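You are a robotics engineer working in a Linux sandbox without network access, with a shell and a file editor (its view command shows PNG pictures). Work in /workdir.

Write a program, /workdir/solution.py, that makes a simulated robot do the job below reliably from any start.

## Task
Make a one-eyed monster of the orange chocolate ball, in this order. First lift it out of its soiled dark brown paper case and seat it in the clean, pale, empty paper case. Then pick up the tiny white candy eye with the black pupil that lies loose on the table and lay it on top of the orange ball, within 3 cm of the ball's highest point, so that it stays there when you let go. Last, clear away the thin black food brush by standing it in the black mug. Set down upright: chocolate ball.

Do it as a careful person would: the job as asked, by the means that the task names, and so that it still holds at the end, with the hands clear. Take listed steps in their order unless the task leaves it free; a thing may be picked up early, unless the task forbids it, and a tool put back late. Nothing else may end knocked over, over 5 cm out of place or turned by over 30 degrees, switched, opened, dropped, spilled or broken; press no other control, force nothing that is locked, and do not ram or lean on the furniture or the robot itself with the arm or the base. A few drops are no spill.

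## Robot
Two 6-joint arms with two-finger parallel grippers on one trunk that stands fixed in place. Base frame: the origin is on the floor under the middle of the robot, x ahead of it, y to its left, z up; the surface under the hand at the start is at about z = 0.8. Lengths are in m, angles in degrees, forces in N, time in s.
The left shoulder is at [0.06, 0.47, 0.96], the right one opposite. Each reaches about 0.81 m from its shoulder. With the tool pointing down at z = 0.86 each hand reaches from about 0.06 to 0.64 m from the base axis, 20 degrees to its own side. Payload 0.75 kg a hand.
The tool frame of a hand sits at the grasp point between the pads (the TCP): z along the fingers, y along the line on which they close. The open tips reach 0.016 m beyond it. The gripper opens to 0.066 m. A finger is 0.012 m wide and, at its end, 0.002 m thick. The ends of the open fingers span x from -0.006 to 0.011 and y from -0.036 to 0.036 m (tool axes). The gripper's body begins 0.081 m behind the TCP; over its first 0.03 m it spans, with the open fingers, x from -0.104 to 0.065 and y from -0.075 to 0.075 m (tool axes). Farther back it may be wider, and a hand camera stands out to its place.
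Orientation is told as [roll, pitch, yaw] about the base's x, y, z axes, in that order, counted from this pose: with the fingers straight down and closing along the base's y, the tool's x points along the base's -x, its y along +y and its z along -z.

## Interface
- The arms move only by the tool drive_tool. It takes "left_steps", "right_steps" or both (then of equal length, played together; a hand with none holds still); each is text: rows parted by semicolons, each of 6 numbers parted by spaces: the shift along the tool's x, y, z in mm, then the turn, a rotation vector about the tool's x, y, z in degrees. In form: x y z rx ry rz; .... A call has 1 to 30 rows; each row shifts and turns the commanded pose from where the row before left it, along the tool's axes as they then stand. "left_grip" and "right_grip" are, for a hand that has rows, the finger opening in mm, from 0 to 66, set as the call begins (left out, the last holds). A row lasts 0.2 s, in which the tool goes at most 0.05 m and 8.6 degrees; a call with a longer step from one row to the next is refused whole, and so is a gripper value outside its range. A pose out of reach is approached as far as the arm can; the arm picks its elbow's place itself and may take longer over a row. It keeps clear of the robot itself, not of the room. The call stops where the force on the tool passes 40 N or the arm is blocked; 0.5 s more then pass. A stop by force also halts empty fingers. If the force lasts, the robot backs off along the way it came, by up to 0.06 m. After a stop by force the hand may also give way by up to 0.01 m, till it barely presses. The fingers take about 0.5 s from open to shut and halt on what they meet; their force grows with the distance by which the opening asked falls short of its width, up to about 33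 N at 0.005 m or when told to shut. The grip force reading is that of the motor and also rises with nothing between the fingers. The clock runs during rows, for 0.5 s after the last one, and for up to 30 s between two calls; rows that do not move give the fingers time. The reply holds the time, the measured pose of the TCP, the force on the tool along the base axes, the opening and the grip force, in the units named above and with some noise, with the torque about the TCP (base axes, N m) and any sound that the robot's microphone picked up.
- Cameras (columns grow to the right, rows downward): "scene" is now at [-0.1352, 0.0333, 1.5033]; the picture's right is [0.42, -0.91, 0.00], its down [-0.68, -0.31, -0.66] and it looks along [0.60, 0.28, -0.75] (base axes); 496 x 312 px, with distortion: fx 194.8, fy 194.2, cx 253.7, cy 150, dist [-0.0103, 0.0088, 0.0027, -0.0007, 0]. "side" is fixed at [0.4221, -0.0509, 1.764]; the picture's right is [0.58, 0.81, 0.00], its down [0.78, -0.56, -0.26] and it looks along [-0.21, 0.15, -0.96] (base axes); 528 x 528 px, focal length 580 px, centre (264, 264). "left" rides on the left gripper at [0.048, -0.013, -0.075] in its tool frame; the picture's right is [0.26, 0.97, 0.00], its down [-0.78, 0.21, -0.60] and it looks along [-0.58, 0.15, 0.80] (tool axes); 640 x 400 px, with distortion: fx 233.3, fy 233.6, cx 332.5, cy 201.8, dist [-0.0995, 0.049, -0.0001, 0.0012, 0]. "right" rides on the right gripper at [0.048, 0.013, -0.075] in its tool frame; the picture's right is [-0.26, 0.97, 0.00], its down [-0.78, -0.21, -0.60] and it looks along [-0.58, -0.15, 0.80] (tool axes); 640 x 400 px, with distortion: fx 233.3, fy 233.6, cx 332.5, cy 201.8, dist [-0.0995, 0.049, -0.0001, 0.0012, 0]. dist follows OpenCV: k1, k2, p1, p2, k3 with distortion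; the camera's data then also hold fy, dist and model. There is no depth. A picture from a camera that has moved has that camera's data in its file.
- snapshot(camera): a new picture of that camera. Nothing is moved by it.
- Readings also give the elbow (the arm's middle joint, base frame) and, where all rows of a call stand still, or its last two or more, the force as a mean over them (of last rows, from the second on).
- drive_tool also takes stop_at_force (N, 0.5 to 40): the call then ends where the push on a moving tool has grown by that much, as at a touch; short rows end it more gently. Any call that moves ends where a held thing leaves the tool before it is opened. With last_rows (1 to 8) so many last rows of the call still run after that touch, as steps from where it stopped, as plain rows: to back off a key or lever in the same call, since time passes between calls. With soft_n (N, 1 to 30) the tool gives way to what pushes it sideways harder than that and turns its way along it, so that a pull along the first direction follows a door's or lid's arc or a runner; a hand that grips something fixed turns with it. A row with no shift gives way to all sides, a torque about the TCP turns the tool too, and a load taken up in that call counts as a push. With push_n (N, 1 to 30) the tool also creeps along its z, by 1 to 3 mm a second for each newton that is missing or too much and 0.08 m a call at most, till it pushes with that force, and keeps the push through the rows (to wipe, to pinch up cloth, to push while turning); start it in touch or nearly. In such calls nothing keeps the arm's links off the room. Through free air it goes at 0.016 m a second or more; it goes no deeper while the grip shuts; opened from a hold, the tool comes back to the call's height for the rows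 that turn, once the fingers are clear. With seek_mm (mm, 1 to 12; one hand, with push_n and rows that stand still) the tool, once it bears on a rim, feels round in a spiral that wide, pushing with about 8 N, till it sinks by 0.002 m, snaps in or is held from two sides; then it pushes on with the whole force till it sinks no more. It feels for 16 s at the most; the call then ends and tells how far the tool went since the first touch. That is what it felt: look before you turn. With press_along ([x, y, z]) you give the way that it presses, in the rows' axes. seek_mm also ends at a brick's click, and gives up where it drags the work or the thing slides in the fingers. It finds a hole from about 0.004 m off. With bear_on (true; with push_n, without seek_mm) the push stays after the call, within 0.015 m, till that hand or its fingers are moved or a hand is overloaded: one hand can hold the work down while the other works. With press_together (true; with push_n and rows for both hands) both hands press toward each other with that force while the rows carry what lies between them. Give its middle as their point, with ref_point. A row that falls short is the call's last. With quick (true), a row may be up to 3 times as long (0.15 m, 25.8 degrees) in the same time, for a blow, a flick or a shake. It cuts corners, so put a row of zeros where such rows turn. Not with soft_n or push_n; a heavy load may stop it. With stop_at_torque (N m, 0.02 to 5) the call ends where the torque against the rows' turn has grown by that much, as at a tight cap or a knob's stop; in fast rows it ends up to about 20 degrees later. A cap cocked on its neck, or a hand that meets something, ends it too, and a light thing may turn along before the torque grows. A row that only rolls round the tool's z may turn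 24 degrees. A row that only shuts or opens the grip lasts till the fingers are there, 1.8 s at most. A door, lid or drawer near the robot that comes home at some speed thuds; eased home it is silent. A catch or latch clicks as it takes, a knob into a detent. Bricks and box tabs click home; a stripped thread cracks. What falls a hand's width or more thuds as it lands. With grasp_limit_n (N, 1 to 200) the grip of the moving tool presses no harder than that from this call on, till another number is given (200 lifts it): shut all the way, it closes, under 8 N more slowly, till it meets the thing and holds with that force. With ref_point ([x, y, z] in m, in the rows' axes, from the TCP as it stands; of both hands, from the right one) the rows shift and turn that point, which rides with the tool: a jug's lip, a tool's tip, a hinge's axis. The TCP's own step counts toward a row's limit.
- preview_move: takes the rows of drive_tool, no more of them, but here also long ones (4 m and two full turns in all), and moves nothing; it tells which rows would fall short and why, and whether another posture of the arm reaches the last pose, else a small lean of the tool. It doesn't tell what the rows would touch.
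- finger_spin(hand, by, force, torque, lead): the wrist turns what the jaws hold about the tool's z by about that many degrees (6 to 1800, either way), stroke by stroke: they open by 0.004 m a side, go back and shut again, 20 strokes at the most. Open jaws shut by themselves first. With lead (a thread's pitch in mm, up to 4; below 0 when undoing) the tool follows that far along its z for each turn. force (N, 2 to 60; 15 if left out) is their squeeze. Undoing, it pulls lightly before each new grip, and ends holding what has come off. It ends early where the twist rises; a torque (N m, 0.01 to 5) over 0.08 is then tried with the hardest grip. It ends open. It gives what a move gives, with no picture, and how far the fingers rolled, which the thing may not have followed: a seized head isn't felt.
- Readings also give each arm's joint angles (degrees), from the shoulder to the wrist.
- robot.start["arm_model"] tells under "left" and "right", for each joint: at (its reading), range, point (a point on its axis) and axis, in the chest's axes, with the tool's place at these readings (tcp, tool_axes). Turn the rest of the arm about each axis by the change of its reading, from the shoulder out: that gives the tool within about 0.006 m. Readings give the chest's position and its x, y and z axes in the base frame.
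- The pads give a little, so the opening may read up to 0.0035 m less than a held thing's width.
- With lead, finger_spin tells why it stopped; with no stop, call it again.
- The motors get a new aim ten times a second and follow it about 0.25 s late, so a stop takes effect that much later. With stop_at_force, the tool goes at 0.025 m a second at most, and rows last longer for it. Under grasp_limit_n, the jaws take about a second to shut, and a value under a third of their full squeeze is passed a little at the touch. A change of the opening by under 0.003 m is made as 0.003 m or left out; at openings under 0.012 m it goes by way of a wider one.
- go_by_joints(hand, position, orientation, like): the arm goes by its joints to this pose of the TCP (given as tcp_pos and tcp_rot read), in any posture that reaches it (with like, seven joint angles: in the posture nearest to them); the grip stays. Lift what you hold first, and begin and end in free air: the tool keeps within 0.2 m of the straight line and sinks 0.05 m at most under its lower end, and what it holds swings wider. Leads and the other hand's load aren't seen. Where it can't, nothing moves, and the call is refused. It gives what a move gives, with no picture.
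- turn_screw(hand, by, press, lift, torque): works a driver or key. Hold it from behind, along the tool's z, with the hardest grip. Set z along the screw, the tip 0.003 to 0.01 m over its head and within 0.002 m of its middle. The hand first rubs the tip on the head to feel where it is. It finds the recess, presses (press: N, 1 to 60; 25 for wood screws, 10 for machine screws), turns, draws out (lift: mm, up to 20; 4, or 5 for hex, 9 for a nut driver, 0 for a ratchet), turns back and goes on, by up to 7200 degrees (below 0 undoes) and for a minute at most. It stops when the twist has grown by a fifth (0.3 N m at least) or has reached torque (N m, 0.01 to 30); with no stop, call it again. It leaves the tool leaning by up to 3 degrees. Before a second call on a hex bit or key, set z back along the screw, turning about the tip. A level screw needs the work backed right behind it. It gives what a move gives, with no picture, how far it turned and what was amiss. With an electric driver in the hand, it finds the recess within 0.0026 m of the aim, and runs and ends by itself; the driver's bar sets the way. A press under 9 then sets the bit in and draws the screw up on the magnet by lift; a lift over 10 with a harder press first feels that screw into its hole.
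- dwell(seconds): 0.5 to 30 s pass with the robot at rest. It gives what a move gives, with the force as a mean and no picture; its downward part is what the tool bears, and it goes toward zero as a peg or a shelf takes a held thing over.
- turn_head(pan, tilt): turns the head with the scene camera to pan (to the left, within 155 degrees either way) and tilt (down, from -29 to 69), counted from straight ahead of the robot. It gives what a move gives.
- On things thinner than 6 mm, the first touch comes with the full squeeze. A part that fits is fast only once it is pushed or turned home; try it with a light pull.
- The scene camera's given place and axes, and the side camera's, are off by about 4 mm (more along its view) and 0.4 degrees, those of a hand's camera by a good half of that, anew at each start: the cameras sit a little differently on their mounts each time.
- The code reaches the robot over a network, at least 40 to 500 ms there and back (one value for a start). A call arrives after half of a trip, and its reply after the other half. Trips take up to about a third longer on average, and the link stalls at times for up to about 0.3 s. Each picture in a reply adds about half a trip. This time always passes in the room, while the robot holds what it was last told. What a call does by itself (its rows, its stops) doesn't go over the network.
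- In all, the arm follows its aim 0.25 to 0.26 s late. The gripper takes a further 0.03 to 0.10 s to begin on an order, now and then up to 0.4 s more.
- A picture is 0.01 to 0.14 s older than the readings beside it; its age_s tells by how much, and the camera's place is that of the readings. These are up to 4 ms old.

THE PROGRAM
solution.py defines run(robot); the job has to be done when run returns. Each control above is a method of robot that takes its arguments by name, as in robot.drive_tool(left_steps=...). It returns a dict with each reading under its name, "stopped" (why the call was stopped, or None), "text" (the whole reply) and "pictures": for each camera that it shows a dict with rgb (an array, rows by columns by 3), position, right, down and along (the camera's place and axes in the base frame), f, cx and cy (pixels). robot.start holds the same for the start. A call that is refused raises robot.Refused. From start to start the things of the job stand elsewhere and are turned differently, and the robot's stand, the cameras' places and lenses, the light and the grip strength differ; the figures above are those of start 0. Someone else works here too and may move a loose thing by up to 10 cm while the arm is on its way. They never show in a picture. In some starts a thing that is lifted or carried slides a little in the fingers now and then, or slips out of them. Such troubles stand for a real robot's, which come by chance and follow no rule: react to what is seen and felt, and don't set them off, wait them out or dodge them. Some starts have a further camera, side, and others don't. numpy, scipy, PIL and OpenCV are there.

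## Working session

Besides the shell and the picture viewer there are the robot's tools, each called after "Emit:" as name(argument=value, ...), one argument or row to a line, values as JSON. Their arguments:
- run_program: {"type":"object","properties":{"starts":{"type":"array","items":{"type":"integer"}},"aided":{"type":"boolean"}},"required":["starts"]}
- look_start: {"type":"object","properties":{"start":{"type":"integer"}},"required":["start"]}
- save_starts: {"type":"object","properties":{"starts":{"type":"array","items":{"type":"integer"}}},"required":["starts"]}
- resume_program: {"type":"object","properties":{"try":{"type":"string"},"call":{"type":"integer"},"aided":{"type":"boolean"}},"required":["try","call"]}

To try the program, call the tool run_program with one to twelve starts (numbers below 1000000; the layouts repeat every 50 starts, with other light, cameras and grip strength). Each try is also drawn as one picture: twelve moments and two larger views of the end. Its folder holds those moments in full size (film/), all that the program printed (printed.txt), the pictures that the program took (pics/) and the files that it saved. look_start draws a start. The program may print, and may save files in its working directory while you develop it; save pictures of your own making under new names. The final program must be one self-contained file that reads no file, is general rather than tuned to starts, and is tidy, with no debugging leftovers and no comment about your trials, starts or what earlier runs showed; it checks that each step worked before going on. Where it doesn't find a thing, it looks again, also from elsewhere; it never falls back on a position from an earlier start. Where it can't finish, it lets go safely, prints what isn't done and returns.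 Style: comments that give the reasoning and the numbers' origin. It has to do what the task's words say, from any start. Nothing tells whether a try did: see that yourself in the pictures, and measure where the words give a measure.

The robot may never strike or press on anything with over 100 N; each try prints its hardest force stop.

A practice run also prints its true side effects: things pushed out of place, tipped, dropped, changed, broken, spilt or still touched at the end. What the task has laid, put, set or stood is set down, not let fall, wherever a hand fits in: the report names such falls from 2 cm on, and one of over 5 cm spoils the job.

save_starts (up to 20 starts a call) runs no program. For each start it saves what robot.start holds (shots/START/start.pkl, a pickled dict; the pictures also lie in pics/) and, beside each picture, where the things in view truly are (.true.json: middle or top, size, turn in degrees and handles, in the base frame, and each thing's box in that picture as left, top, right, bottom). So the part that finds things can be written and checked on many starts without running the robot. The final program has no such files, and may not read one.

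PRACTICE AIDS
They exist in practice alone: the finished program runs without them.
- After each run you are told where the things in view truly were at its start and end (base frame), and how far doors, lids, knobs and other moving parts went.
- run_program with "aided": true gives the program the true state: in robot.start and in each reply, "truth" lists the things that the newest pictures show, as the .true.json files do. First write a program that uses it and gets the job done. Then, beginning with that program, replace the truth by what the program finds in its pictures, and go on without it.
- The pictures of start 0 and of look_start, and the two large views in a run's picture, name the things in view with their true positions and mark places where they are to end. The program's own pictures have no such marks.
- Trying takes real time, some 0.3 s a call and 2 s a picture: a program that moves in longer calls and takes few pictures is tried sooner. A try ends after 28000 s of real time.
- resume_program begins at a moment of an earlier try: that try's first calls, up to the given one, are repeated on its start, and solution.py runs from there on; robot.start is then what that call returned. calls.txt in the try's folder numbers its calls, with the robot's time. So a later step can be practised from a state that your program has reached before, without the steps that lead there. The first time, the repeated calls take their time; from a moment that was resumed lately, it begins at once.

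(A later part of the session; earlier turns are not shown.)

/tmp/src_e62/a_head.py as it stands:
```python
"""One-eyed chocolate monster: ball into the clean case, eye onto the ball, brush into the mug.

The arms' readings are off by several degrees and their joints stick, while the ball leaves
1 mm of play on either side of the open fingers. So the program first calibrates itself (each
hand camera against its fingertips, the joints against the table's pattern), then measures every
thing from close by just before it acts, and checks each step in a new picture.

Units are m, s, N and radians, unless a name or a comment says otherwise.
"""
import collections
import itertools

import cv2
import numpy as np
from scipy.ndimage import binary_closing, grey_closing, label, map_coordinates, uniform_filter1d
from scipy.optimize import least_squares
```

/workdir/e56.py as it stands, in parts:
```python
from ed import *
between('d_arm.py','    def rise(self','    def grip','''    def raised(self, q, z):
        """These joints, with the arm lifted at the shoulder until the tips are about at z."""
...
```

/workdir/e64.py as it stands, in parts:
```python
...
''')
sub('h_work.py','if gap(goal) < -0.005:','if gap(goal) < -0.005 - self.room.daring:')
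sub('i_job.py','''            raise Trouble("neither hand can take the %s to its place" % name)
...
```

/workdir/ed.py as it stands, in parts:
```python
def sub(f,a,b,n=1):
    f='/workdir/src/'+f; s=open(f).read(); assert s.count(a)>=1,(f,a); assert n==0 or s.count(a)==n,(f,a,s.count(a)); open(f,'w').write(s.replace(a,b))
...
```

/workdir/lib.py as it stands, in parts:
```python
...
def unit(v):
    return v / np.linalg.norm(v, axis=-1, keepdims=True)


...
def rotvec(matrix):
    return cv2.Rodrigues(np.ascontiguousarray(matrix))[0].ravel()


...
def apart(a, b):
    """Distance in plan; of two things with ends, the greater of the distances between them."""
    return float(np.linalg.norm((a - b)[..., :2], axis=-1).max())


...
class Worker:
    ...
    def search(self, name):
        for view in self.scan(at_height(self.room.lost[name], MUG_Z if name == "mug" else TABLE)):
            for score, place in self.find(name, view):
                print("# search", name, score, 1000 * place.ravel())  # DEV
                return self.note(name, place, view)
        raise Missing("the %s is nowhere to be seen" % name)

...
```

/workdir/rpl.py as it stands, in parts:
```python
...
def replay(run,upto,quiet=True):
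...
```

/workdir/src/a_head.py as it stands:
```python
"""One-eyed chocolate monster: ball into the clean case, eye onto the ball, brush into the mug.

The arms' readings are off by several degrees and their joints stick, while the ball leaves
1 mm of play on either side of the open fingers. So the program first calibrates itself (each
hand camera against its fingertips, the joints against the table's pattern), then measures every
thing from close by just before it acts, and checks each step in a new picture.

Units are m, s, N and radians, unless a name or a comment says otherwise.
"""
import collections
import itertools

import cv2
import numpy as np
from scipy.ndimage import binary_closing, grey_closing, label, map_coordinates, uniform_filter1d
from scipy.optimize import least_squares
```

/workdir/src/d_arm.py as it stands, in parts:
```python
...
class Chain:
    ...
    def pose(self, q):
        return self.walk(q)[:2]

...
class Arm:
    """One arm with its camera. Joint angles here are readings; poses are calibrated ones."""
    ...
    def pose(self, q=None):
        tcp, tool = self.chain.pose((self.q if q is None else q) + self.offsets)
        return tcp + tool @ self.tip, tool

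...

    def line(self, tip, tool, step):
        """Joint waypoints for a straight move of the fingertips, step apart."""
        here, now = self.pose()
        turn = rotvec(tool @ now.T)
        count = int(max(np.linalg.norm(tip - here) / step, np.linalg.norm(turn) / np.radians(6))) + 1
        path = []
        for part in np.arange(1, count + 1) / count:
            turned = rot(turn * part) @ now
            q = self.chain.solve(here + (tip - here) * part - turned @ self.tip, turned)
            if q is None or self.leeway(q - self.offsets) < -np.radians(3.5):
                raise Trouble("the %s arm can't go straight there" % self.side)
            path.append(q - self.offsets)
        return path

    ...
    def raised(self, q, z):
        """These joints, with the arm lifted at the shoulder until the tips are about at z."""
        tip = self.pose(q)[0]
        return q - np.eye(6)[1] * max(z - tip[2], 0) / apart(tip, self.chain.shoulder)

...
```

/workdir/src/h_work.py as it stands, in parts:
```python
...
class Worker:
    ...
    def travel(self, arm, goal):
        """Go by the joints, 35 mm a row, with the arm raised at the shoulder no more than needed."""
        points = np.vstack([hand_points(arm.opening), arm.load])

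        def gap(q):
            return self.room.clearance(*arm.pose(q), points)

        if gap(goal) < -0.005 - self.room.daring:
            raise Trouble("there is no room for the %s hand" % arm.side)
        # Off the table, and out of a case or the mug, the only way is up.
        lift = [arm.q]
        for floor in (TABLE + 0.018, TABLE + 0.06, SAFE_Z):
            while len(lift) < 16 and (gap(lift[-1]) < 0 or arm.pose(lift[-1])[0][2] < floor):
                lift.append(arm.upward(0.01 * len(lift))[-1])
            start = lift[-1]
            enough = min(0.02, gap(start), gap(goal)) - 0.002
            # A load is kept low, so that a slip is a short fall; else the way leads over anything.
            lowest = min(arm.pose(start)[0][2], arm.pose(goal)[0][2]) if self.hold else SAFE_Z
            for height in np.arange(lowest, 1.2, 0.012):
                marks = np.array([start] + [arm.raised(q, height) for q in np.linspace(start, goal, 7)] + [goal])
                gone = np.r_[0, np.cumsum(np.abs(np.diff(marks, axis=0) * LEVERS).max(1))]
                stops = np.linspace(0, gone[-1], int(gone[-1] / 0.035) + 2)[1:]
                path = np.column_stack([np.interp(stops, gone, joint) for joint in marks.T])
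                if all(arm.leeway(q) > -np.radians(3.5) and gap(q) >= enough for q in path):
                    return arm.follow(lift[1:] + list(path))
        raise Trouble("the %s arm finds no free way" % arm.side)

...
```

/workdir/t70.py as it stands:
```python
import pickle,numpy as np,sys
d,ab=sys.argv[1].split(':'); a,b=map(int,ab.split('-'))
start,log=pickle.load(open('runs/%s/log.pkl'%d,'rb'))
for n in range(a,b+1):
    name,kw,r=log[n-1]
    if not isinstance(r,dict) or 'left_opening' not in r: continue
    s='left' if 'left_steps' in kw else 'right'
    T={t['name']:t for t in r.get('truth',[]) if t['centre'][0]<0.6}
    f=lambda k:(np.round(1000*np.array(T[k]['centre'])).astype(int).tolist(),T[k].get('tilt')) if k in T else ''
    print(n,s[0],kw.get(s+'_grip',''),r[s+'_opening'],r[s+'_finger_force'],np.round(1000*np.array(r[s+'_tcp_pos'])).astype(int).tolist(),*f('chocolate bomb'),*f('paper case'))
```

Emit:
run_program(
  starts=[79,81,82,83,84,85,86,87,88,89,100,101],
)

```text
start 79: the program ran to its end; ended at 243 s after 145 calls; force stops 0; side effects: none; picture: runs/033_start79/film.png
truly, at the start (base frame, m): chocolate bomb middle [0.48, -0.09, 0.833], turned -90.0 degrees; paper case middle [0.453, 0.008, 0.814], turned 88.0 degrees; candy eye middle [0.475, 0.103, 0.802], turned 55.0 degrees; food brush middle [0.328, 0.147, 0.803], turned 99.0 degrees; mug middle [0.435, 0.228, 0.847], turned 8.0 degrees; soiled paper case middle [0.48, -0.09, 0.814], turned -90.0 degrees
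truly, at the end (base frame, m): chocolate bomb middle [0.449, 0.007, 0.833], turned -80.0 degrees; paper case middle [0.452, 0.009, 0.814], turned 89.0 degrees; candy eye middle [0.45, 0.006, 0.867], turned 58.0 degrees; food brush middle [0.422, 0.244, 0.874], turned -114.0 degrees; mug middle [0.435, 0.228, 0.847], turned 8.0 degrees; round piping nozzle middle [0.572, -0.394, 0.814], turned -4.0 degrees; round-tip piping bag middle [0.569, -0.488, 0.82]; soiled paper case middle [0.48, -0.09, 0.814], turned -90.0 degrees; remote off button middle [0.616, 0.57, 0.815], slid to -0.0 (shut 0.0, open 0.002); candle remote middle [0.63, 0.57, 0.807], turned -90.0 degrees; grass piping nozzle middle [0.651, -0.394, 0.814], turned -177.0 degrees; remote on button middle [0.651, 0.57, 0.815], slid to -0.0 (shut 0.0, open 0.002); left table drawer middle [0.521, 0.37, 0.683], slid to 0.0 (shut 0.0, open 0.36); right table drawer middle [0.521, -0.27, 0.683], slid to 0.0 (shut 0.0, open 0.36); grass-tip piping bag middle [0.652, -0.488, 0.821]
truly, parts that move: right table drawer slides from 0 (shut) to 360 (open) mm: 0 at the start, 0 to 0 on the way, 0 at the end; remote off button slides from 0 (shut) to 2 (open) mm: -0 at the start, -0 to -0 on the way, -0 at the end; remote on button slides from 0 (shut) to 2 (open) mm: -0 at the start, -0 to -0 on the way, -0 at the end; left table drawer slides from 0 (shut) to 360 (open) mm: 0 at the start, 0 to 0 on the way, 0 at the end; string lights switch slides from -12 (shut) to 0 (open) mm: -0 at the start, -0 to -0 on the way, -0 at the end
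144 All done.

start 81: the program ran to its end; ended at 280 s after 158 calls; force stops 0; side effects: none; picture: runs/033_start81/film.png
truly, at the start (base frame, m): chocolate bomb middle [0.43, -0.14, 0.833], turned -90.0 degrees; paper case middle [0.408, 0.101, 0.814], turned 28.0 degrees; food brush middle [0.315, 0.003, 0.803], turned 177.0 degrees; mug middle [0.392, 0.231, 0.847], turned -177.0 degrees; soiled paper case middle [0.43, -0.14, 0.814], turned -90.0 degrees
truly, at the end (base frame, m): chocolate bomb middle [0.407, 0.101, 0.833], turned -53.0 degrees; paper case middle [0.408, 0.101, 0.814], turned 28.0 degrees; candy eye middle [0.407, 0.106, 0.867], turned 106.0 degrees; food brush middle [0.398, 0.215, 0.874], turned 52.0 degrees; mug middle [0.392, 0.231, 0.847], turned -177.0 degrees; round piping nozzle middle [0.522, -0.444, 0.814], turned -4.0 degrees; soiled paper case middle [0.43, -0.14, 0.814], turned -90.0 degrees; round-tip piping bag middle [0.519, -0.538, 0.82]; candle remote middle [0.58, 0.52, 0.807], turned -90.0 degrees; grass piping nozzle middle [0.601, -0.444, 0.814], turned -177.0 degrees; sponge middle [0.545, 0.67, 0.816]; right table drawer middle [0.471, -0.32, 0.683], slid to 0.0 (shut 0.0, open 0.36); grass-tip piping bag middle [0.602, -0.538, 0.821]; left table drawer middle [0.471, 0.32, 0.683], slid to 0.0 (shut 0.0, open 0.36)
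truly, parts that move: right table drawer slides from 0 (shut) to 360 (open) mm: 0 at the start, 0 to 0 on the way, 0 at the end; left table drawer slides from 0 (shut) to 360 (open) mm: 0 at the start, 0 to 0 on the way, 0 at the end; remote off button slides from 0 (shut) to 2 (open) mm: -0 at the start, -0 to -0 on the way, -0 at the end; remote on button slides from 0 (shut) to 2 (open) mm: -0 at the start, -0 to -0 on the way, -0 at the end; dial turns from 0 (shut) to 355 (open) degrees: 0 at the start, 0 to 0 on the way, 0 at the end; string lights switch slides from -12 (shut) to 0 (open) mm: -0 at the start, -0 to -0 on the way, -0 at the end
157 All done.

start 82: the program ran to its end; ended at 227 s after 129 calls; force stops 0; side effects: none; picture: runs/033_start82/film.png
truly, at the start (base frame, m): chocolate bomb middle [0.43, -0.09, 0.833], turned -90.0 degrees; paper case middle [0.406, 0.058, 0.814], turned 107.0 degrees; candy eye middle [0.282, -0.023, 0.802], turned 103.0 degrees; food brush middle [0.324, 0.165, 0.803], turned 161.0 degrees; mug middle [0.414, 0.301, 0.847], turned -78.0 degrees; soiled paper case middle [0.43, -0.09, 0.814], turned -90.0 degrees
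truly, at the end (base frame, m): chocolate bomb middle [0.403, 0.056, 0.833], turned -79.0 degrees; paper case middle [0.406, 0.058, 0.814], turned 106.0 degrees; candy eye middle [0.405, 0.058, 0.867], turned 120.0 degrees; food brush middle [0.428, 0.308, 0.876], turned 144.0 degrees; mug middle [0.414, 0.301, 0.847], turned -78.0 degrees; round piping nozzle middle [0.522, -0.394, 0.814], turned -4.0 degrees; round-tip piping bag middle [0.519, -0.488, 0.82]; soiled paper case middle [0.43, -0.09, 0.814], turned -90.0 degrees; grass piping nozzle middle [0.601, -0.394, 0.814], turned -177.0 degrees; candle remote middle [0.58, 0.57, 0.807], turned -90.0 degrees; grass-tip piping bag middle [0.602, -0.488, 0.821]; right table drawer middle [0.471, -0.27, 0.683], slid to 0.0 (shut 0.0, open 0.36); left table drawer middle [0.471, 0.37, 0.683], slid to 0.0 (shut 0.0, open 0.36); sponge middle [0.545, 0.72, 0.816]
truly, parts that move: right table drawer slides from 0 (shut) to 360 (open) mm: 0 at the start, 0 to 0 on the way, 0 at the end; remote off button slides from 0 (shut) to 2 (open) mm: -0 at the start, -0 to -0 on the way, -0 at the end; left table drawer slides from 0 (shut) to 360 (open) mm: 0 at the start, 0 to 0 on the way, 0 at the end; remote on button slides from 0 (shut) to 2 (open) mm: -0 at the start, -0 to -0 on the way, -0 at the end; string lights switch slides from -12 (shut) to 0 (open) mm: -0 at the start, -0 to -0 on the way, -0 at the end
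128 All done.

start 83: the program ran to its end; ended at 259 s after 145 calls; force stops 0; side effects: none; picture: runs/033_start83/film.png
truly, at the start (base frame, m): chocolate bomb middle [0.43, -0.14, 0.833], turned -90.0 degrees; paper case middle [0.407, 0.055, 0.814], turned 8.0 degrees; candy eye middle [0.274, -0.011, 0.802], turned 66.0 degrees; food brush middle [0.266, 0.122, 0.803], turned -54.0 degrees; mug middle [0.411, 0.281, 0.847], turned 104.0 degrees; soiled paper case middle [0.43, -0.14, 0.814], turned -90.0 degrees
truly, at the end (base frame, m): chocolate bomb middle [0.406, 0.054, 0.833], turned -75.0 degrees; paper case middle [0.407, 0.055, 0.814], turned 8.0 degrees; candy eye middle [0.406, 0.052, 0.867], turned 82.0 degrees; food brush middle [0.42, 0.285, 0.876], turned -103.0 degrees; mug middle [0.411, 0.281, 0.847], turned 104.0 degrees; round piping nozzle middle [0.522, -0.444, 0.814], turned -4.0 degrees; soiled paper case middle [0.43, -0.14, 0.814], turned -90.0 degrees; remote off button middle [0.566, 0.52, 0.815], slid to -0.0 (shut 0.0, open 0.002); round-tip piping bag middle [0.519, -0.538, 0.82]; candle remote middle [0.58, 0.52, 0.807], turned -90.0 degrees; grass piping nozzle middle [0.601, -0.444, 0.814], turned -177.0 degrees; sponge middle [0.545, 0.67, 0.816]; right table drawer middle [0.471, -0.32, 0.683], slid to 0.0 (shut 0.0, open 0.36); grass-tip piping bag middle [0.602, -0.538, 0.821]; left table drawer middle [0.471, 0.32, 0.683], slid to 0.0 (shut 0.0, open 0.36)
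truly, parts that move: right table drawer slides from 0 (shut) to 360 (open) mm: 0 at the start, 0 to 0 on the way, 0 at the end; remote off button slides from 0 (shut) to 2 (open) mm: -0 at the start, -0 to -0 on the way, -0 at the end; left table drawer slides from 0 (shut) to 360 (open) mm: 0 at the start, 0 to 0 on the way, 0 at the end; dial turns from 0 (shut) to 355 (open) degrees: 0 at the start, 0 to 0 on the way, 0 at the end; remote on button slides from 0 (shut) to 2 (open) mm: -0 at the start, -0 to -0 on the way, -0 at the end; string lights switch slides from -12 (shut) to 0 (open) mm: -0 at the start, -0 to -0 on the way, -0 at the end
 95 Trouble: the brush has moved
102 Trouble: the brush has moved
144 All done.

start 84: the program ran to its end; ended at 291 s after 143 calls; force stops 0; side effects: none; picture: runs/033_start84/film.png
truly, at the start (base frame, m): chocolate bomb middle [0.48, -0.14, 0.833], turned -90.0 degrees; paper case middle [0.452, 0.015, 0.814], turned 24.0 degrees; candy eye middle [0.389, -0.142, 0.802], turned 66.0 degrees; food brush middle [0.306, 0.055, 0.803], turned -89.0 degrees; mug middle [0.412, 0.246, 0.847], turned 127.0 degrees; soiled paper case middle [0.48, -0.14, 0.814], turned -90.0 degrees
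truly, at the end (base frame, m): chocolate bomb middle [0.452, 0.017, 0.833], turned -77.0 degrees; paper case middle [0.452, 0.015, 0.814], turned 24.0 degrees; candy eye middle [0.455, 0.017, 0.867], turned 76.0 degrees; food brush middle [0.428, 0.252, 0.875], turned -107.0 degrees; mug middle [0.412, 0.246, 0.847], turned 127.0 degrees; soiled paper case middle [0.48, -0.14, 0.814], turned -90.0 degrees; round piping nozzle middle [0.572, -0.444, 0.814], turned -4.0 degrees; round-tip piping bag middle [0.569, -0.538, 0.82]; candle remote middle [0.63, 0.52, 0.807], turned -90.0 degrees; sponge middle [0.595, 0.67, 0.816]; right table drawer middle [0.521, -0.32, 0.683], slid to 0.0 (shut 0.0, open 0.36)
truly, parts that move: right table drawer slides from 0 (shut) to 360 (open) mm: 0 at the start, 0 to 0 on the way, 0 at the end; left table drawer slides from 0 (shut) to 360 (open) mm: 0 at the start, 0 to 0 on the way, 0 at the end; remote off button slides from 0 (shut) to 2 (open) mm: -0 at the start, -0 to -0 on the way, -0 at the end; dial turns from 0 (shut) to 355 (open) degrees: 0 at the start, 0 to 0 on the way, 0 at the end; remote on button slides from 0 (shut) to 2 (open) mm: -0 at the start, -0 to -0 on the way, -0 at the end; string lights switch slides from -12 (shut) to 0 (open) mm: -0 at the start, -0 to -0 on the way, -0 at the end
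 71 Trouble: the eye isn't where it was
142 All done.

start 85: the program ran to its end; ended at 254 s after 122 calls; force stops 0; side effects: none; picture: runs/033_start85/film.png
truly, at the start (base frame, m): chocolate bomb middle [0.43, -0.09, 0.833], turned -90.0 degrees; paper case middle [0.43, 0.05, 0.814], turned -90.0 degrees; candy eye middle [0.287, 0.009, 0.802], turned -157.0 degrees; food brush middle [0.312, 0.116, 0.803], turned 144.0 degrees; mug middle [0.388, 0.287, 0.847], turned 142.0 degrees; soiled paper case middle [0.43, -0.09, 0.814], turned -90.0 degrees; left eye of the bomb middle [0.655, 0.06, 0.866], turned -79.0 degrees; right eye of the bomb middle [0.663, 0.043, 0.866], turned -116.0 degrees
truly, at the end (base frame, m): chocolate bomb middle [0.43, 0.05, 0.833], turned -81.0 degrees; paper case middle [0.43, 0.05, 0.814], turned -90.0 degrees; candy eye middle [0.43, 0.052, 0.867], turned -144.0 degrees; food brush middle [0.424, 0.275, 0.875], turned -179.0 degrees; mug middle [0.388, 0.287, 0.847], turned 142.0 degrees; round piping nozzle middle [0.522, -0.394, 0.814], turned -4.0 degrees; round-tip piping bag middle [0.519, -0.488, 0.82]; soiled paper case middle [0.43, -0.09, 0.814], turned -90.0 degrees; grass piping nozzle middle [0.601, -0.394, 0.814], turned -177.0 degrees; candle remote middle [0.58, 0.57, 0.807], turned -90.0 degrees; grass-tip piping bag middle [0.602, -0.488, 0.821]; right table drawer middle [0.471, -0.27, 0.683], slid to 0.0 (shut 0.0, open 0.36); left table drawer middle [0.471, 0.37, 0.683], slid to 0.0 (shut 0.0, open 0.36); sponge middle [0.545, 0.72, 0.816]
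truly, parts that move: right table drawer slides from 0 (shut) to 360 (open) mm: 0 at the start, 0 to 0 on the way, 0 at the end; left table drawer slides from 0 (shut) to 360 (open) mm: 0 at the start, 0 to 0 on the way, 0 at the end; remote on button slides from 0 (shut) to 2 (open) mm: -0 at the start, -0 to -0 on the way, -0 at the end; remote off button slides from 0 (shut) to 2 (open) mm: -0 at the start, -0 to -0 on the way, -0 at the end; string lights switch slides from -12 (shut) to 0 (open) mm: -0 at the start, -0 to -0 on the way, -0 at the end
121 All done.

start 86: the program ran to its end; ended at 332 s after 178 calls; force stops 0; side effects: none; picture: runs/033_start86/film.png
truly, at the start (base frame, m): chocolate bomb middle [0.48, -0.09, 0.833], turned -90.0 degrees; paper case middle [0.485, 0.096, 0.814], turned -16.0 degrees; candy eye middle [0.325, -0.042, 0.802], turned 45.0 degrees; food brush middle [0.376, 0.197, 0.803], turned -125.0 degrees; mug middle [0.48, 0.218, 0.847], turned 90.0 degrees; round-tip piping bag middle [0.569, -0.488, 0.82]; teaspoon middle [0.63, -0.67, 0.807], turned 0.0 degrees; grass-tip piping bag middle [0.652, -0.488, 0.821]; round piping nozzle middle [0.572, -0.394, 0.814], turned -4.0 degrees
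truly, at the end (base frame, m): chocolate bomb middle [0.485, 0.123, 0.833], turned -68.0 degrees; paper case middle [0.482, 0.122, 0.814], turned -11.0 degrees; candy eye middle [0.488, 0.12, 0.867], turned 58.0 degrees; food brush middle [0.485, 0.189, 0.869], turned -65.0 degrees; mug middle [0.48, 0.218, 0.847], turned 90.0 degrees; round piping nozzle middle [0.572, -0.394, 0.814], turned -4.0 degrees; round-tip piping bag middle [0.569, -0.488, 0.82]; soiled paper case middle [0.48, -0.09, 0.814], turned -90.0 degrees; remote off button middle [0.616, 0.57, 0.815], slid to -0.0 (shut 0.0, open 0.002); candle remote middle [0.63, 0.57, 0.807], turned -90.0 degrees; grass piping nozzle middle [0.651, -0.394, 0.814], turned -177.0 degrees; remote on button middle [0.651, 0.57, 0.815], slid to -0.0 (shut 0.0, open 0.002); left table drawer middle [0.521, 0.37, 0.683], slid to 0.0 (shut 0.0, open 0.36); right table drawer middle [0.521, -0.27, 0.683], slid to 0.0 (shut 0.0, open 0.36); grass-tip piping bag middle [0.652, -0.488, 0.821]
truly, parts that move: right table drawer slides from 0 (shut) to 360 (open) mm: 0 at the start, 0 to 0 on the way, 0 at the end; remote off button slides from 0 (shut) to 2 (open) mm: -0 at the start, -0 to -0 on the way, -0 at the end; remote on button slides from 0 (shut) to 2 (open) mm: -0 at the start, -0 to -0 on the way, -0 at the end; left table drawer slides from 0 (shut) to 360 (open) mm: 0 at the start, 0 to 0 on the way, 0 at the end; string lights switch slides from -12 (shut) to 0 (open) mm: -0 at the start, -0 to -0 on the way, -0 at the end
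 53 Trouble: the clean case isn't where it was
177 All done.

start 87: the program ran to its end; ended at 269 s after 142 calls; force stops 0; side effects: none; picture: runs/033_start87/film.png
truly, at the start (base frame, m): chocolate bomb middle [0.43, -0.04, 0.833], turned -90.0 degrees; paper case middle [0.417, 0.065, 0.814], turned 156.0 degrees; candy eye middle [0.262, 0.007, 0.802], turned -105.0 degrees; food brush middle [0.267, 0.141, 0.803], turned -66.0 degrees; mug middle [0.414, 0.206, 0.847], turned 166.0 degrees; soiled paper case middle [0.43, -0.04, 0.814], turned -90.0 degrees; chocolate bomb with eyes middle [0.661, 0.103, 0.833], turned -90.0 degrees; skeleton hand ornament middle [0.648, 0.268, 0.821], turned -90.0 degrees
truly, at the end (base frame, m): chocolate bomb middle [0.418, 0.066, 0.833], turned -65.0 degrees; paper case middle [0.417, 0.065, 0.814], turned 156.0 degrees; candy eye middle [0.42, 0.063, 0.867], turned -88.0 degrees; food brush middle [0.447, 0.214, 0.874], turned -141.0 degrees; mug middle [0.414, 0.206, 0.847], turned 166.0 degrees; round piping nozzle middle [0.522, -0.344, 0.814], turned -4.0 degrees; round-tip piping bag middle [0.519, -0.438, 0.82]; grass piping nozzle middle [0.601, -0.344, 0.814], turned -177.0 degrees; grass-tip piping bag middle [0.602, -0.438, 0.821]; remote off button middle [0.566, 0.62, 0.815], slid to -0.0 (shut 0.0, open 0.002); candle remote middle [0.58, 0.62, 0.807], turned -90.0 degrees; left table drawer middle [0.471, 0.42, 0.683], slid to 0.0 (shut 0.0, open 0.36); soiled paper case middle [0.43, -0.04, 0.814], turned -90.0 degrees; remote on button middle [0.601, 0.62, 0.815], slid to -0.0 (shut 0.0, open 0.002); right table drawer middle [0.471, -0.22, 0.683], slid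 to 0.0 (shut 0.0, open 0.36)
truly, parts that move: right table drawer slides from 0 (shut) to 360 (open) mm: 0 at the start, 0 to 0 on the way, 0 at the end; remote off button slides from 0 (shut) to 2 (open) mm: -0 at the start, -0 to -0 on the way, -0 at the end; left table drawer slides from 0 (shut) to 360 (open) mm: 0 at the start, 0 to 0 on the way, 0 at the end; remote on button slides from 0 (shut) to 2 (open) mm: -0 at the start, -0 to -0 on the way, -0 at the end
141 All done.

start 88: the program ran to its end; ended at 245 s after 131 calls; force stops 0; side effects: none; picture: runs/033_start88/film.png
truly, at the start (base frame, m): chocolate bomb middle [0.43, -0.09, 0.833], turned -90.0 degrees; paper case middle [0.41, 0.101, 0.814], turned 177.0 degrees; candy eye middle [0.284, -0.026, 0.802], turned -134.0 degrees; food brush middle [0.295, 0.188, 0.803], turned 21.0 degrees; mug middle [0.43, 0.218, 0.847], turned 90.0 degrees; soiled paper case middle [0.43, -0.09, 0.814], turned -90.0 degrees; skeleton hand ornament middle [0.648, 0.218, 0.821], turned -90.0 degrees; chocolate bomb with eyes middle [0.661, 0.053, 0.833], turned -90.0 degrees
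truly, at the end (base frame, m): chocolate bomb middle [0.412, 0.1, 0.833], turned -57.0 degrees; paper case middle [0.41, 0.101, 0.814], turned 177.0 degrees; candy eye middle [0.409, 0.102, 0.867], turned -118.0 degrees; food brush middle [0.44, 0.181, 0.875], turned 117.0 degrees; mug middle [0.43, 0.218, 0.847], turned 90.0 degrees; round piping nozzle middle [0.522, -0.394, 0.814], turned -4.0 degrees; round-tip piping bag middle [0.519, -0.488, 0.82]; soiled paper case middle [0.43, -0.087, 0.814], turned -90.0 degrees; grass piping nozzle middle [0.601, -0.394, 0.814], turned -177.0 degrees; candle remote middle [0.58, 0.57, 0.807], turned -90.0 degrees; grass-tip piping bag middle [0.602, -0.488, 0.821]; right table drawer middle [0.471, -0.27, 0.683], slid to 0.0 (shut 0.0, open 0.36); left table drawer middle [0.471, 0.37, 0.683], slid to 0.0 (shut 0.0, open 0.36); sponge middle [0.545, 0.72, 0.816]
truly, parts that move: right table drawer slides from 0 (shut) to 360 (open) mm: 0 at the start, 0 to 0 on the way, 0 at the end; left table drawer slides from 0 (shut) to 360 (open) mm: 0 at the start, 0 to 0 on the way, 0 at the end; remote off button slides from 0 (shut) to 2 (open) mm: -0 at the start, -0 to -0 on the way, -0 at the end; remote on button slides from 0 (shut) to 2 (open) mm: -0 at the start, -0 to -0 on the way, -0 at the end; string lights switch slides from -12 (shut) to 0 (open) mm: -0 at the start, -0 to -0 on the way, -0 at the end
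130 All done.

start 89: the program ran to its end; ended at 222 s after 131 calls; force stops 0; side effects: none; picture: runs/033_start89/film.png
truly, at the start (base frame, m): chocolate bomb middle [0.43, -0.09, 0.833], turned -90.0 degrees; paper case middle [0.416, 0.072, 0.814], turned -168.0 degrees; candy eye middle [0.324, 0.035, 0.802], turned -14.0 degrees; food brush middle [0.284, 0.093, 0.803], turned 98.0 degrees; mug middle [0.381, 0.316, 0.847], turned 166.0 degrees; soiled paper case middle [0.43, -0.09, 0.814], turned -90.0 degrees; left eye of the bomb middle [0.655, 0.06, 0.866], turned -79.0 degrees
truly, at the end (base frame, m): chocolate bomb middle [0.415, 0.072, 0.833], turned -79.0 degrees; paper case middle [0.416, 0.072, 0.814], turned -168.0 degrees; candy eye middle [0.419, 0.068, 0.867], turned -12.0 degrees; food brush middle [0.414, 0.299, 0.874], turned 137.0 degrees; mug middle [0.381, 0.316, 0.847], turned 166.0 degrees; round piping nozzle middle [0.522, -0.394, 0.814], turned -4.0 degrees; round-tip piping bag middle [0.519, -0.488, 0.82]; soiled paper case middle [0.43, -0.09, 0.814], turned -90.0 degrees; grass piping nozzle middle [0.601, -0.394, 0.814], turned -177.0 degrees; candle remote middle [0.58, 0.57, 0.807], turned -90.0 degrees; grass-tip piping bag middle [0.602, -0.488, 0.821]; left table drawer middle [0.471, 0.37, 0.683], slid to 0.0 (shut 0.0, open 0.36); right table drawer middle [0.471, -0.27, 0.683], slid to 0.0 (shut 0.0, open 0.36); sponge middle [0.545, 0.72, 0.816]
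truly, parts that move: right table drawer slides from 0 (shut) to 360 (open) mm: 0 at the start, 0 to 0 on the way, 0 at the end; left table drawer slides from 0 (shut) to 360 (open) mm: 0 at the start, 0 to 0 on the way, 0 at the end; remote off button slides from 0 (shut) to 2 (open) mm: -0 at the start, -0 to -0 on the way, -0 at the end; remote on button slides from 0 (shut) to 2 (open) mm: -0 at the start, -0 to -0 on the way, -0 at the end; string lights switch slides from -12 (shut) to 0 (open) mm: -0 at the start, -0 to -0 on the way, -0 at the end
130 All done.

start 100: the program ran to its end; ended at 242 s after 127 calls; force stops 0; side effects: none; picture: runs/033_start100/film.png
truly, at the start (base frame, m): chocolate bomb middle [0.43, -0.09, 0.833], turned -90.0 degrees; paper case middle [0.421, 0.115, 0.814], turned 43.0 degrees; candy eye middle [0.28, 0.016, 0.802], turned 102.0 degrees; food brush middle [0.287, 0.038, 0.803], turned -180.0 degrees; mug middle [0.373, 0.266, 0.847], turned 5.0 degrees; soiled paper case middle [0.43, -0.09, 0.814], turned -90.0 degrees
truly, at the end (base frame, m): chocolate bomb middle [0.419, 0.114, 0.833], turned -37.0 degrees; paper case middle [0.421, 0.115, 0.814], turned 43.0 degrees; candy eye middle [0.417, 0.115, 0.867], turned 139.0 degrees; food brush middle [0.36, 0.283, 0.875], turned -107.0 degrees; mug middle [0.373, 0.266, 0.847], turned 5.0 degrees; round piping nozzle middle [0.522, -0.394, 0.814], turned -4.0 degrees; round-tip piping bag middle [0.519, -0.488, 0.82]; soiled paper case middle [0.43, -0.09, 0.814], turned -90.0 degrees; remote off button middle [0.566, 0.57, 0.815], slid to -0.0 (shut 0.0, open 0.002); grass piping nozzle middle [0.601, -0.394, 0.814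], turned -177.0 degrees; candle remote middle [0.58, 0.57, 0.807], turned -90.0 degrees; remote on button middle [0.601, 0.57, 0.815], slid to -0.0 (shut 0.0, open 0.002); grass-tip piping bag middle [0.602, -0.488, 0.821]; right table drawer middle [0.471, -0.27, 0.683], slid to 0.0 (shut 0.0, open 0.36); left table drawer middle [0.471, 0.37, 0.683], slid to 0.0 (shut 0.0, open 0.36); sponge middle [0.545, 0.72, 0.816]
truly, parts that move: right table drawer slides from 0 (shut) to 360 (open) mm: 0 at the start, 0 to 0 on the way, 0 at the end; remote off button slides from 0 (shut) to 2 (open) mm: -0 at the start, -0 to -0 on the way, -0 at the end; remote on button slides from 0 (shut) to 2 (open) mm: -0 at the start, -0 to -0 on the way, -0 at the end; left table drawer slides from 0 (shut) to 360 (open) mm: 0 at the start, 0 to 0 on the way, 0 at the end; string lights switch slides from -12 (shut) to 0 (open) mm: -0 at the start, -0 to -0 on the way, -0 at the end
126 All done.

start 101: the program ran to its end; ended at 320 s after 168 calls; force stops 0; side effects: bomb tipped; bomb on the floor; picture: runs/033_start101/film.png
truly, at the start (base frame, m): chocolate bomb middle [0.48, -0.09, 0.833], turned -90.0 degrees; paper case middle [0.458, 0.07, 0.814], turned -174.0 degrees; candy eye middle [0.445, -0.008, 0.802], turned -169.0 degrees; food brush middle [0.322, 0.027, 0.803], turned -125.0 degrees; mug middle [0.464, 0.215, 0.847], turned 43.0 degrees; round-tip piping bag middle [0.569, -0.488, 0.82]; soiled paper case middle [0.48, -0.09, 0.814], turned -90.0 degrees; teaspoon middle [0.63, -0.67, 0.807], turned 0.0 degrees
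truly, at the end (base frame, m): chocolate bomb middle [0.487, 0.438, 0.032], turned -87.0 degrees; paper case middle [0.458, 0.07, 0.814], turned -174.0 degrees; candy eye middle [0.445, -0.008, 0.802], turned -169.0 degrees; food brush middle [0.322, 0.026, 0.803], turned -122.0 degrees; mug middle [0.464, 0.215, 0.847], turned 43.0 degrees; round piping nozzle middle [0.572, -0.394, 0.814], turned -4.0 degrees; round-tip piping bag middle [0.569, -0.488, 0.82]; soiled paper case middle [0.464, -0.088, 0.814], turned -88.0 degrees; remote off button middle [0.616, 0.57, 0.815], slid to -0.0 (shut 0.0, open 0.002); candle remote middle [0.63, 0.57, 0.807], turned -90.0 degrees; grass piping nozzle middle [0.651, -0.394, 0.814], turned -177.0 degrees; remote on button middle [0.651, 0.57, 0.815], slid to -0.0 (shut 0.0, open 0.002)
truly, parts that move: right table drawer slides from 0 (shut) to 360 (open) mm: 0 at the start, 0 to 0 on the way, 0 at the end; remote off button slides from 0 (shut) to 2 (open) mm: -0 at the start, -0 to -0 on the way, -0 at the end; left table drawer slides from 0 (shut) to 360 (open) mm: 0 at the start, 0 to 0 on the way, 0 at the end; remote on button slides from 0 (shut) to 2 (open) mm: -0 at the start, -0 to -0 on the way, -0 at the end; string lights switch slides from -12 (shut) to 0 (open) mm: -0 at the start, -0 to -0 on the way, -0 at the end
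 50 Trouble: the right arm was stopped: stopped in row 7 (right hand): the held thing left the tool; the commanded pose is now the measured one
 78 Trouble: the right arm was stopped: stopped in row 12 (right hand): the held thing left the tool; the commanded pose is now the measured one
164 Giving up: the ball is nowhere to be seen
167 Not done: seating the ball in the clean case; laying the eye on the ball; standing the brush in the mug
```

```bash
cd /workdir; sed -n '/plan ball/,$p' runs/033_start101/out.txt | cut -c1-170 | head -70; timeout 100 python t70.py 033_start101:44-84 2>&1 | cut -c1-150 | head -50
```

```text
 34 # plan ball right 35.0 0.605728504249998 35 0
 36 # sight clean case [array([0.3 , 0.75, 0.  ])]
 37 # sight mug [array([3., 0., 0.])]
 37 # mug contrast 0.9262434724925044
 39 # sight ball [array([-0.45,  0.71,  0.65]), array([-0.63,  0.63,  0.74]), array([-0.52,  0.68,  0.68])]
 40 # sight mug [array([ 2., -2.,  0.])]
 40 # mug contrast 0.9286827144266104
 42 # sight ball [array([-0.68,  0.16,  0.53]), array([-0.67,  0.16,  0.52]), array([-0.68,  0.16,  0.54])]
 47 # miss [-0.5  -0.45  0.9 ]
 49 # grip ball 0.0619 13.4
 50 Trouble: the right arm was stopped: stopped in row 7 (right hand): the held thing left the tool; the commanded pose is now the measured one
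 54 # in hand [ 14.13  -0.89 -10.2 ] 0.0655 0.0
 59 # search ball 0.775 [469.89 -88.64 833.34]
 61 # sight ball [array([-0.16, -0.22,  0.07]), array([-0.13, -0.23, -0.07]), array([-0.16, -0.23,  0.09])]
 61 # seated 0.4698571394280284 [ 3.3   0.5  -4.41] 0.833409018698997
 61 # plan ball right 35.0 0.5991504347226204 35 0
 63 # sight clean case [array([-0.5 ,  0.01,  0.  ])]
 64 # sight mug [array([3., 0., 0.])]
 64 # mug contrast 0.9283326605378772
 66 # sight ball [array([-0.01, -0.16,  0.2 ]), array([-0.11, -0.21,  0.28]), array([-0.07, -0.2 ,  0.26])]
 67 # sight mug [array([3., 0., 0.])]
 67 # mug contrast 0.9289280287983251
 70 # sight ball [array([-0.06,  0.53,  0.77]), array([-0.25,  0.49,  0.75]), array([0.35, 0.71, 0.65])]
 75 # miss [1.41 0.22 0.76]
 77 # grip ball 0.0619 15.2
 78 Trouble: the right arm was stopped: stopped in row 12 (right hand): the held thing left the tool; the commanded pose is now the measured one
 82 # in hand [  3.73  -0.12 -11.68] 0.0659 0.0
164 Giving up: the ball is nowhere to be seen
167 Not done: seating the ball in the clean case; laying the eye on the ball; standing the brush in the mug
44 r  0.0659 0.1 [484, -100, 858]
45 r  0.0659 0.0 [484, -102, 857]
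46 r  0.0659 0.1 [484, -101, 860]
47 r  0.0659 0.0 [484, -102, 842]
48 r 0 0.0619 13.4 [484, -102, 842]
49 r  0.0619 13.4 [484, -102, 842]
50 r  0.0396 0.0 [485, -83, 875]
51 r  0.0004 0.1 [485, -85, 874]
52 r 66 0.0655 0.1 [485, -84, 874]
53 r  0.0655 0.1 [486, -84, 946]
55 r  0.0655 0.1 [288, -355, 1078]
56 r  0.0655 0.1 [292, -352, 1066]
57 r  0.0655 0.2 [292, -352, 1065]
58 r  0.0655 0.0 [491, -107, 945]
60 r  0.0655 0.0 [482, -103, 939]
62 r  0.0655 0.1 [428, 11, 926]
65 r  0.0655 0.1 [418, -136, 925]
68 r  0.0655 0.1 [469, -104, 859]
69 r  0.0655 0.2 [470, -104, 861]
71 r  0.0655 0.0 [471, -102, 861]
72 r  0.0655 0.1 [470, -103, 859]
73 r  0.0655 0.1 [470, -103, 858]
74 r  0.0655 0.0 [472, -104, 859]
75 r  0.0655 0.0 [472, -104, 842]
76 r 0 0.0619 15.8 [473, -104, 842]
77 r  0.0619 15.2 [473, -104, 842]
78 r  0.0288 0.1 [396, -15, 887]
79 r  0.0 24.7 [396, -15, 887]
80 r 66 0.0659 0.0 [396, -15, 887]
81 r  0.0659 0.1 [396, -14, 941]
83 r  0.0659 0.0 [294, -352, 1073]
84 r  0.0659 0.1 [292, -352, 1067]
```

View /workdir/runs/033_start101/film.png

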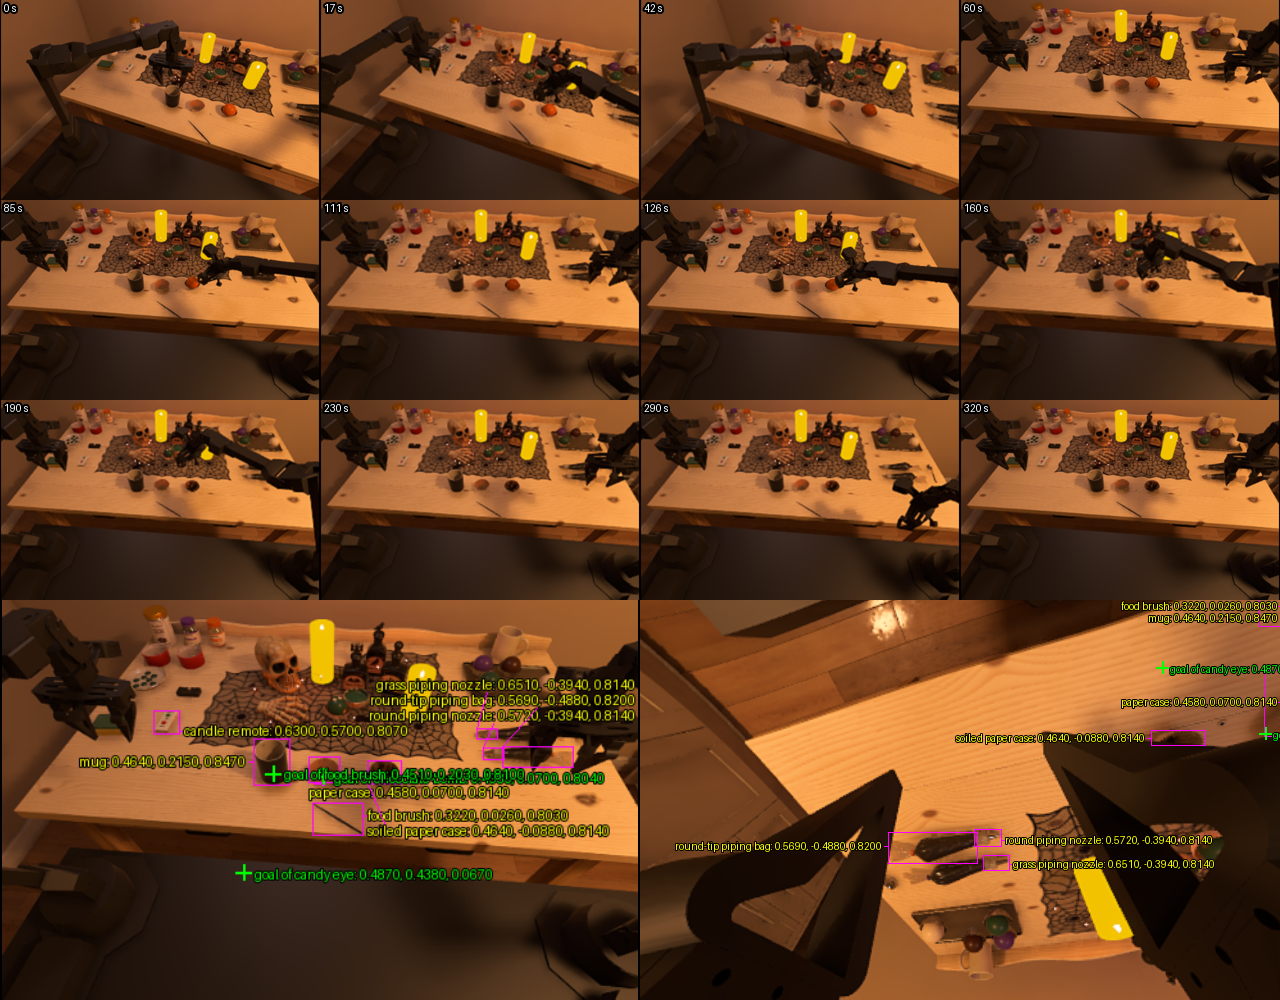

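```bash
cd /workdir; cat > t84.py <<'E'
import glob,re
for f in sorted(glob.glob('runs/0[123]*/out.txt')):
    t=open(f).read()
    if 'TEST' in t: continue
    L=t.split('\n'); hold=None; out=[]
    for l in L:
        m=re.search(r'# plan ball (\w+) (\S+)',l)
        if m: lean=float(m.group(2))
        m=re.search(r'# grip (\w+) (\S+) (\S+)',l)
        if m: hold=m.group(1); sq=m.group(3)
        if hold=='ball':
            m=re.search(r'# in hand \[([^\]]*)\] (\S+) (\S+)',l)
            if m and float(m.group(3))>0.3 and float(m.group(2))<0.064:
                v=[float(x) for x in m.group(1).split()]
                if v[2]>-4.5: out.append('slid %.1f %.1f (lean %.0f)'%(v[0],v[2],lean)); 
            if 'left the tool' in l or 'ball has slipped' in l: out.append('DROP '+re.sub(r'.*(row \d+).*',r'\1',l)+' lean %.0f sq %s'%(lean,sq)); hold=None
            if 'plan eye' in l: hold=None
    if out: print(f[5:-8],out[:1]+[o for o in out[1:] if 'DROP' in o])
E
python t84.py; ls -d runs/0[123]* | wc -l; cat t73.py | head -30; cat x4.py
```

```text
012_start3 ['DROP row 22 lean 25 sq 9.8']
012_start8 ['slid 1.3 -1.4 (lean 10)']
015_start3 ['slid 4.4 0.8 (lean 25)']
016_start13 ['slid 1.6 -0.9 (lean 30)']
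016_start19 ['slid 0.7 -2.1 (lean 15)']
017_start19 ['slid 2.5 -2.2 (lean 30)']
018_start13 ['slid 3.4 -1.6 (lean 30)']
018_start15 ['slid 2.1 -1.9 (lean 25)']
018_start3 ['slid 1.6 -4.0 (lean 25)']
022_start24 ['DROP row 8 lean 25 sq 14.5']
022_start31 ['slid 3.9 -2.5 (lean 35)']
025_start13 ['slid 3.9 -0.4 (lean 30)']
025_start15 ['slid 3.4 3.4 (lean 25)']
025_start31 ['slid 1.5 -3.3 (lean 35)']
026_start19 ['slid 1.2 -3.8 (lean 30)']
026_start3 ['slid 4.4 0.4 (lean 25)']
026_start65 ['slid 3.1 -1.3 (lean 25)']
027_start51 ['slid 5.0 1.2 (lean 35)']
027_start80 ['slid 2.7 -3.6 (lean 30)']
028_start54 ['DROP row 13 lean 30 sq 15.3']
028_start60 ['slid 3.0 -2.1 (lean 30)']
030_start15 ['slid 2.9 -0.7 (lean 25)']
030_start23 ['slid 2.5 -3.5 (lean 30)']
030_start3 ['slid 4.2 -1.2 (lean 25)']
030_start31 ['slid 4.2 -0.8 (lean 35)']
032_start64 ['slid 1.6 -0.5 (lean 15)']
032_start66 ['slid 1.4 -3.9 (lean 25)']
033_start100 ['slid 2.1 -2.0 (lean 35)']
033_start101 ['DROP row 7 lean 35 sq 13.4', 'DROP row 12 lean 35 sq 15.2']
033_start86 ['slid 3.9 -1.6 (lean 45)']
033_start88 ['slid 2.7 -2.1 (lean 35)']
153
import pickle,glob,numpy as np,re
for d in sorted(glob.glob('runs/0[12]*_start*')):
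    try: txt=open(d+'/out.txt').read()
    except: continue
    ns=[int(l[:3]) for l in txt.split('\n') if 'left the tool' in l]
    if not ns or 'TEST' in txt: continue
    start,log=pickle.load(open(d+'/log.pkl','rb'))
    for n in ns:
        name,kw,r=log[n-1]; s='left' if 'left_steps' in kw else 'right'
        def eye(k):
            for j in range(k,0,-1):
                rr=log[j-1][2]
                if isinstance(rr,dict):
                    for t in rr.get('truth',[]):
                        if t['name']=='candy eye': return np.round(1000*np.array(t['centre'])).astype(int),t['tilt']
            return np.zeros(3),0
        p=[log[j][2] for j in range(n-1) if isinstance(log[j][2],dict) and s+'_opening' in log[j][2]][-1]
        if not 0.006<p[s+'_opening']<0.012: print(d[5:],n,'other',p[s+'_opening']); continue
        rows=kw[s+'_steps'].count(';')+1
        print(d[5:],n,'w%.1f F%.0f'%(1000*p[s+'_opening'],p[s+'_finger_force']),re.search(r'row \d+',r['stopped']).group(),'/',rows,'from',np.round(1000*np.array(p[s+'_tcp_pos'])).astype(int),'at',np.round(1000*np.array(r[s+'_tcp_pos'])).astype(int),'rot',np.round(r[s+'_tcp_rot']).astype(int),'eye',*eye(min(n+2,len(log))))


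# test hook: the first carry of the ball is cut short on purpose
_deliver = Job.deliver
def _drop(self, name, go_to, find):
    k = self.__dict__.setdefault('carries', 0)
    if name != 'clean case': return _deliver(self, name, go_to, find)
    self.carries += 1
    if k >= 6: raise Done
    if k: return _deliver(self, name, go_to, find)
    arm = self.hold.arm; rng = np.random.default_rng(int(abs(arm.pose()[0][0] * 1e6)) + k)
    tip, tool = arm.pose(); ball = self.hold.place; other = max((self.room.at[c] for c in CASES), key=lambda c: apart(c, ball))
    way = unit(at_height(other - ball, 0)); far = rng.uniform(0.0, 1.0) * apart(other, ball)
    self.hover(arm, at_height(self.hold.tip + far * way, self.hold.tip[2] + 0.042), tool)
    arm.grip(66)
    arm.grip(0)
    raise Trouble('TEST drop')
Job.deliver = _drop
Job.place_eye = lambda self: (_ for _ in ()).throw(Done())
```

```bash
cd /workdir; cp -r src /tmp/src_e66; cat > e67.py <<'E'
from ed import *
sub('d_arm.py','''    def line(self, tip, tool, step):
        """Joint waypoints for a straight move of the fingertips, step apart."""
        here, now = self.pose()
''','''    def line(self, tip, tool, step, start=None):
        """Joint waypoints for a straight move of the fingertips, step apart."""
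        here, now = self.pose(start)
''')
sub('h_work.py','''            start = lift[-1]
            enough''','''            start = lift[-1]
            between, pace = np.linspace(start, goal, 7), 0.035
            # A ball that slips out rolls on as the hand went, so it is carried straight and slowly.
            if self.hold and self.hold[:2] == (arm, "ball"):
                pace = 0.016
                with contextlib.suppress(Trouble):
                    between = [start] + arm.line(*arm.pose(goal), 0.02, start)
            enough''')
sub('h_work.py','''[arm.raised(q, height) for q in np.linspace(start, goal, 7)]''','''[arm.raised(q, height) for q in between]''')
sub('h_work.py','''int(gone[-1] / 0.035) + 2''','''int(gone[-1] / pace) + 2''')
sub('a_head.py','import collections\n','import collections\nimport contextlib\n')
E
python e67.py && ./dev.sh && cat > t85.py <<'E'
import sys,re,lib
from rpl import *
of=Arm.follow
def follow(self,path,free=True):
    if len(self.load)>20 and len(path)>6:
        P=np.array([1000*self.pose(q)[0] for q in path]); a,b=P[0,:2],P[-1,:2]; u=unit(b-a)
        print('  rows',len(path),'from',P[0],'to',P[-1],'bow %.0f'%np.abs((P[:,:2]-a)@[u[1],-u[0]]).max(),'top %.0f'%P[:,2].max(),'step %.0f'%np.linalg.norm(np.diff(P,axis=0),axis=1).max(),'turn %.0f'%np.degrees(np.linalg.norm(rotvec(self.pose(path[0])[1].T@self.pose(path[-1])[1]))),file=sys.stderr)
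        raise Stop
    return of(self,path,free)
Arm.follow=follow
for run in sys.argv[1:]:
    print(run,file=sys.stderr); replay(run,200)
E
timeout 500 python t85.py 033_start101 033_start100 033_start86 033_start81 033_start88 033_start79 032_start76
```

```text
033_start101
  rows 23 from [486.2 -85.1 839.6] to [464.4  75.5 870.7] bow 0 top 871 step 12 turn 11
033_start100
  rows 27 from [438.  -96.2 839.2] to [429.7 110.6 870.4] bow 0 top 870 step 16 turn 52
033_start86
  rows 24 from [482.5 -86.6 841. ] to [485.9 101.8 871.3] bow 0 top 871 step 16 turn 41
033_start81
  rows 31 from [ 435.8 -136.5  840.2] to [411.  107.1 871. ] bow 0 top 871 step 15 turn 37
033_start88
  rows 26 from [436.  -88.4 839.6] to [417.5 102.8 869.7] bow 0 top 870 step 12 turn 32
033_start79
  rows 15 from [475.8 -80.3 841.1] to [448.5  18.9 870.4] bow 0 top 870 step 11 turn 9
032_start76
  rows 28 from [481.7 -51.7 837.9] to [453.8 134.  869.9] bow 0 top 870 step 12 turn 40
```

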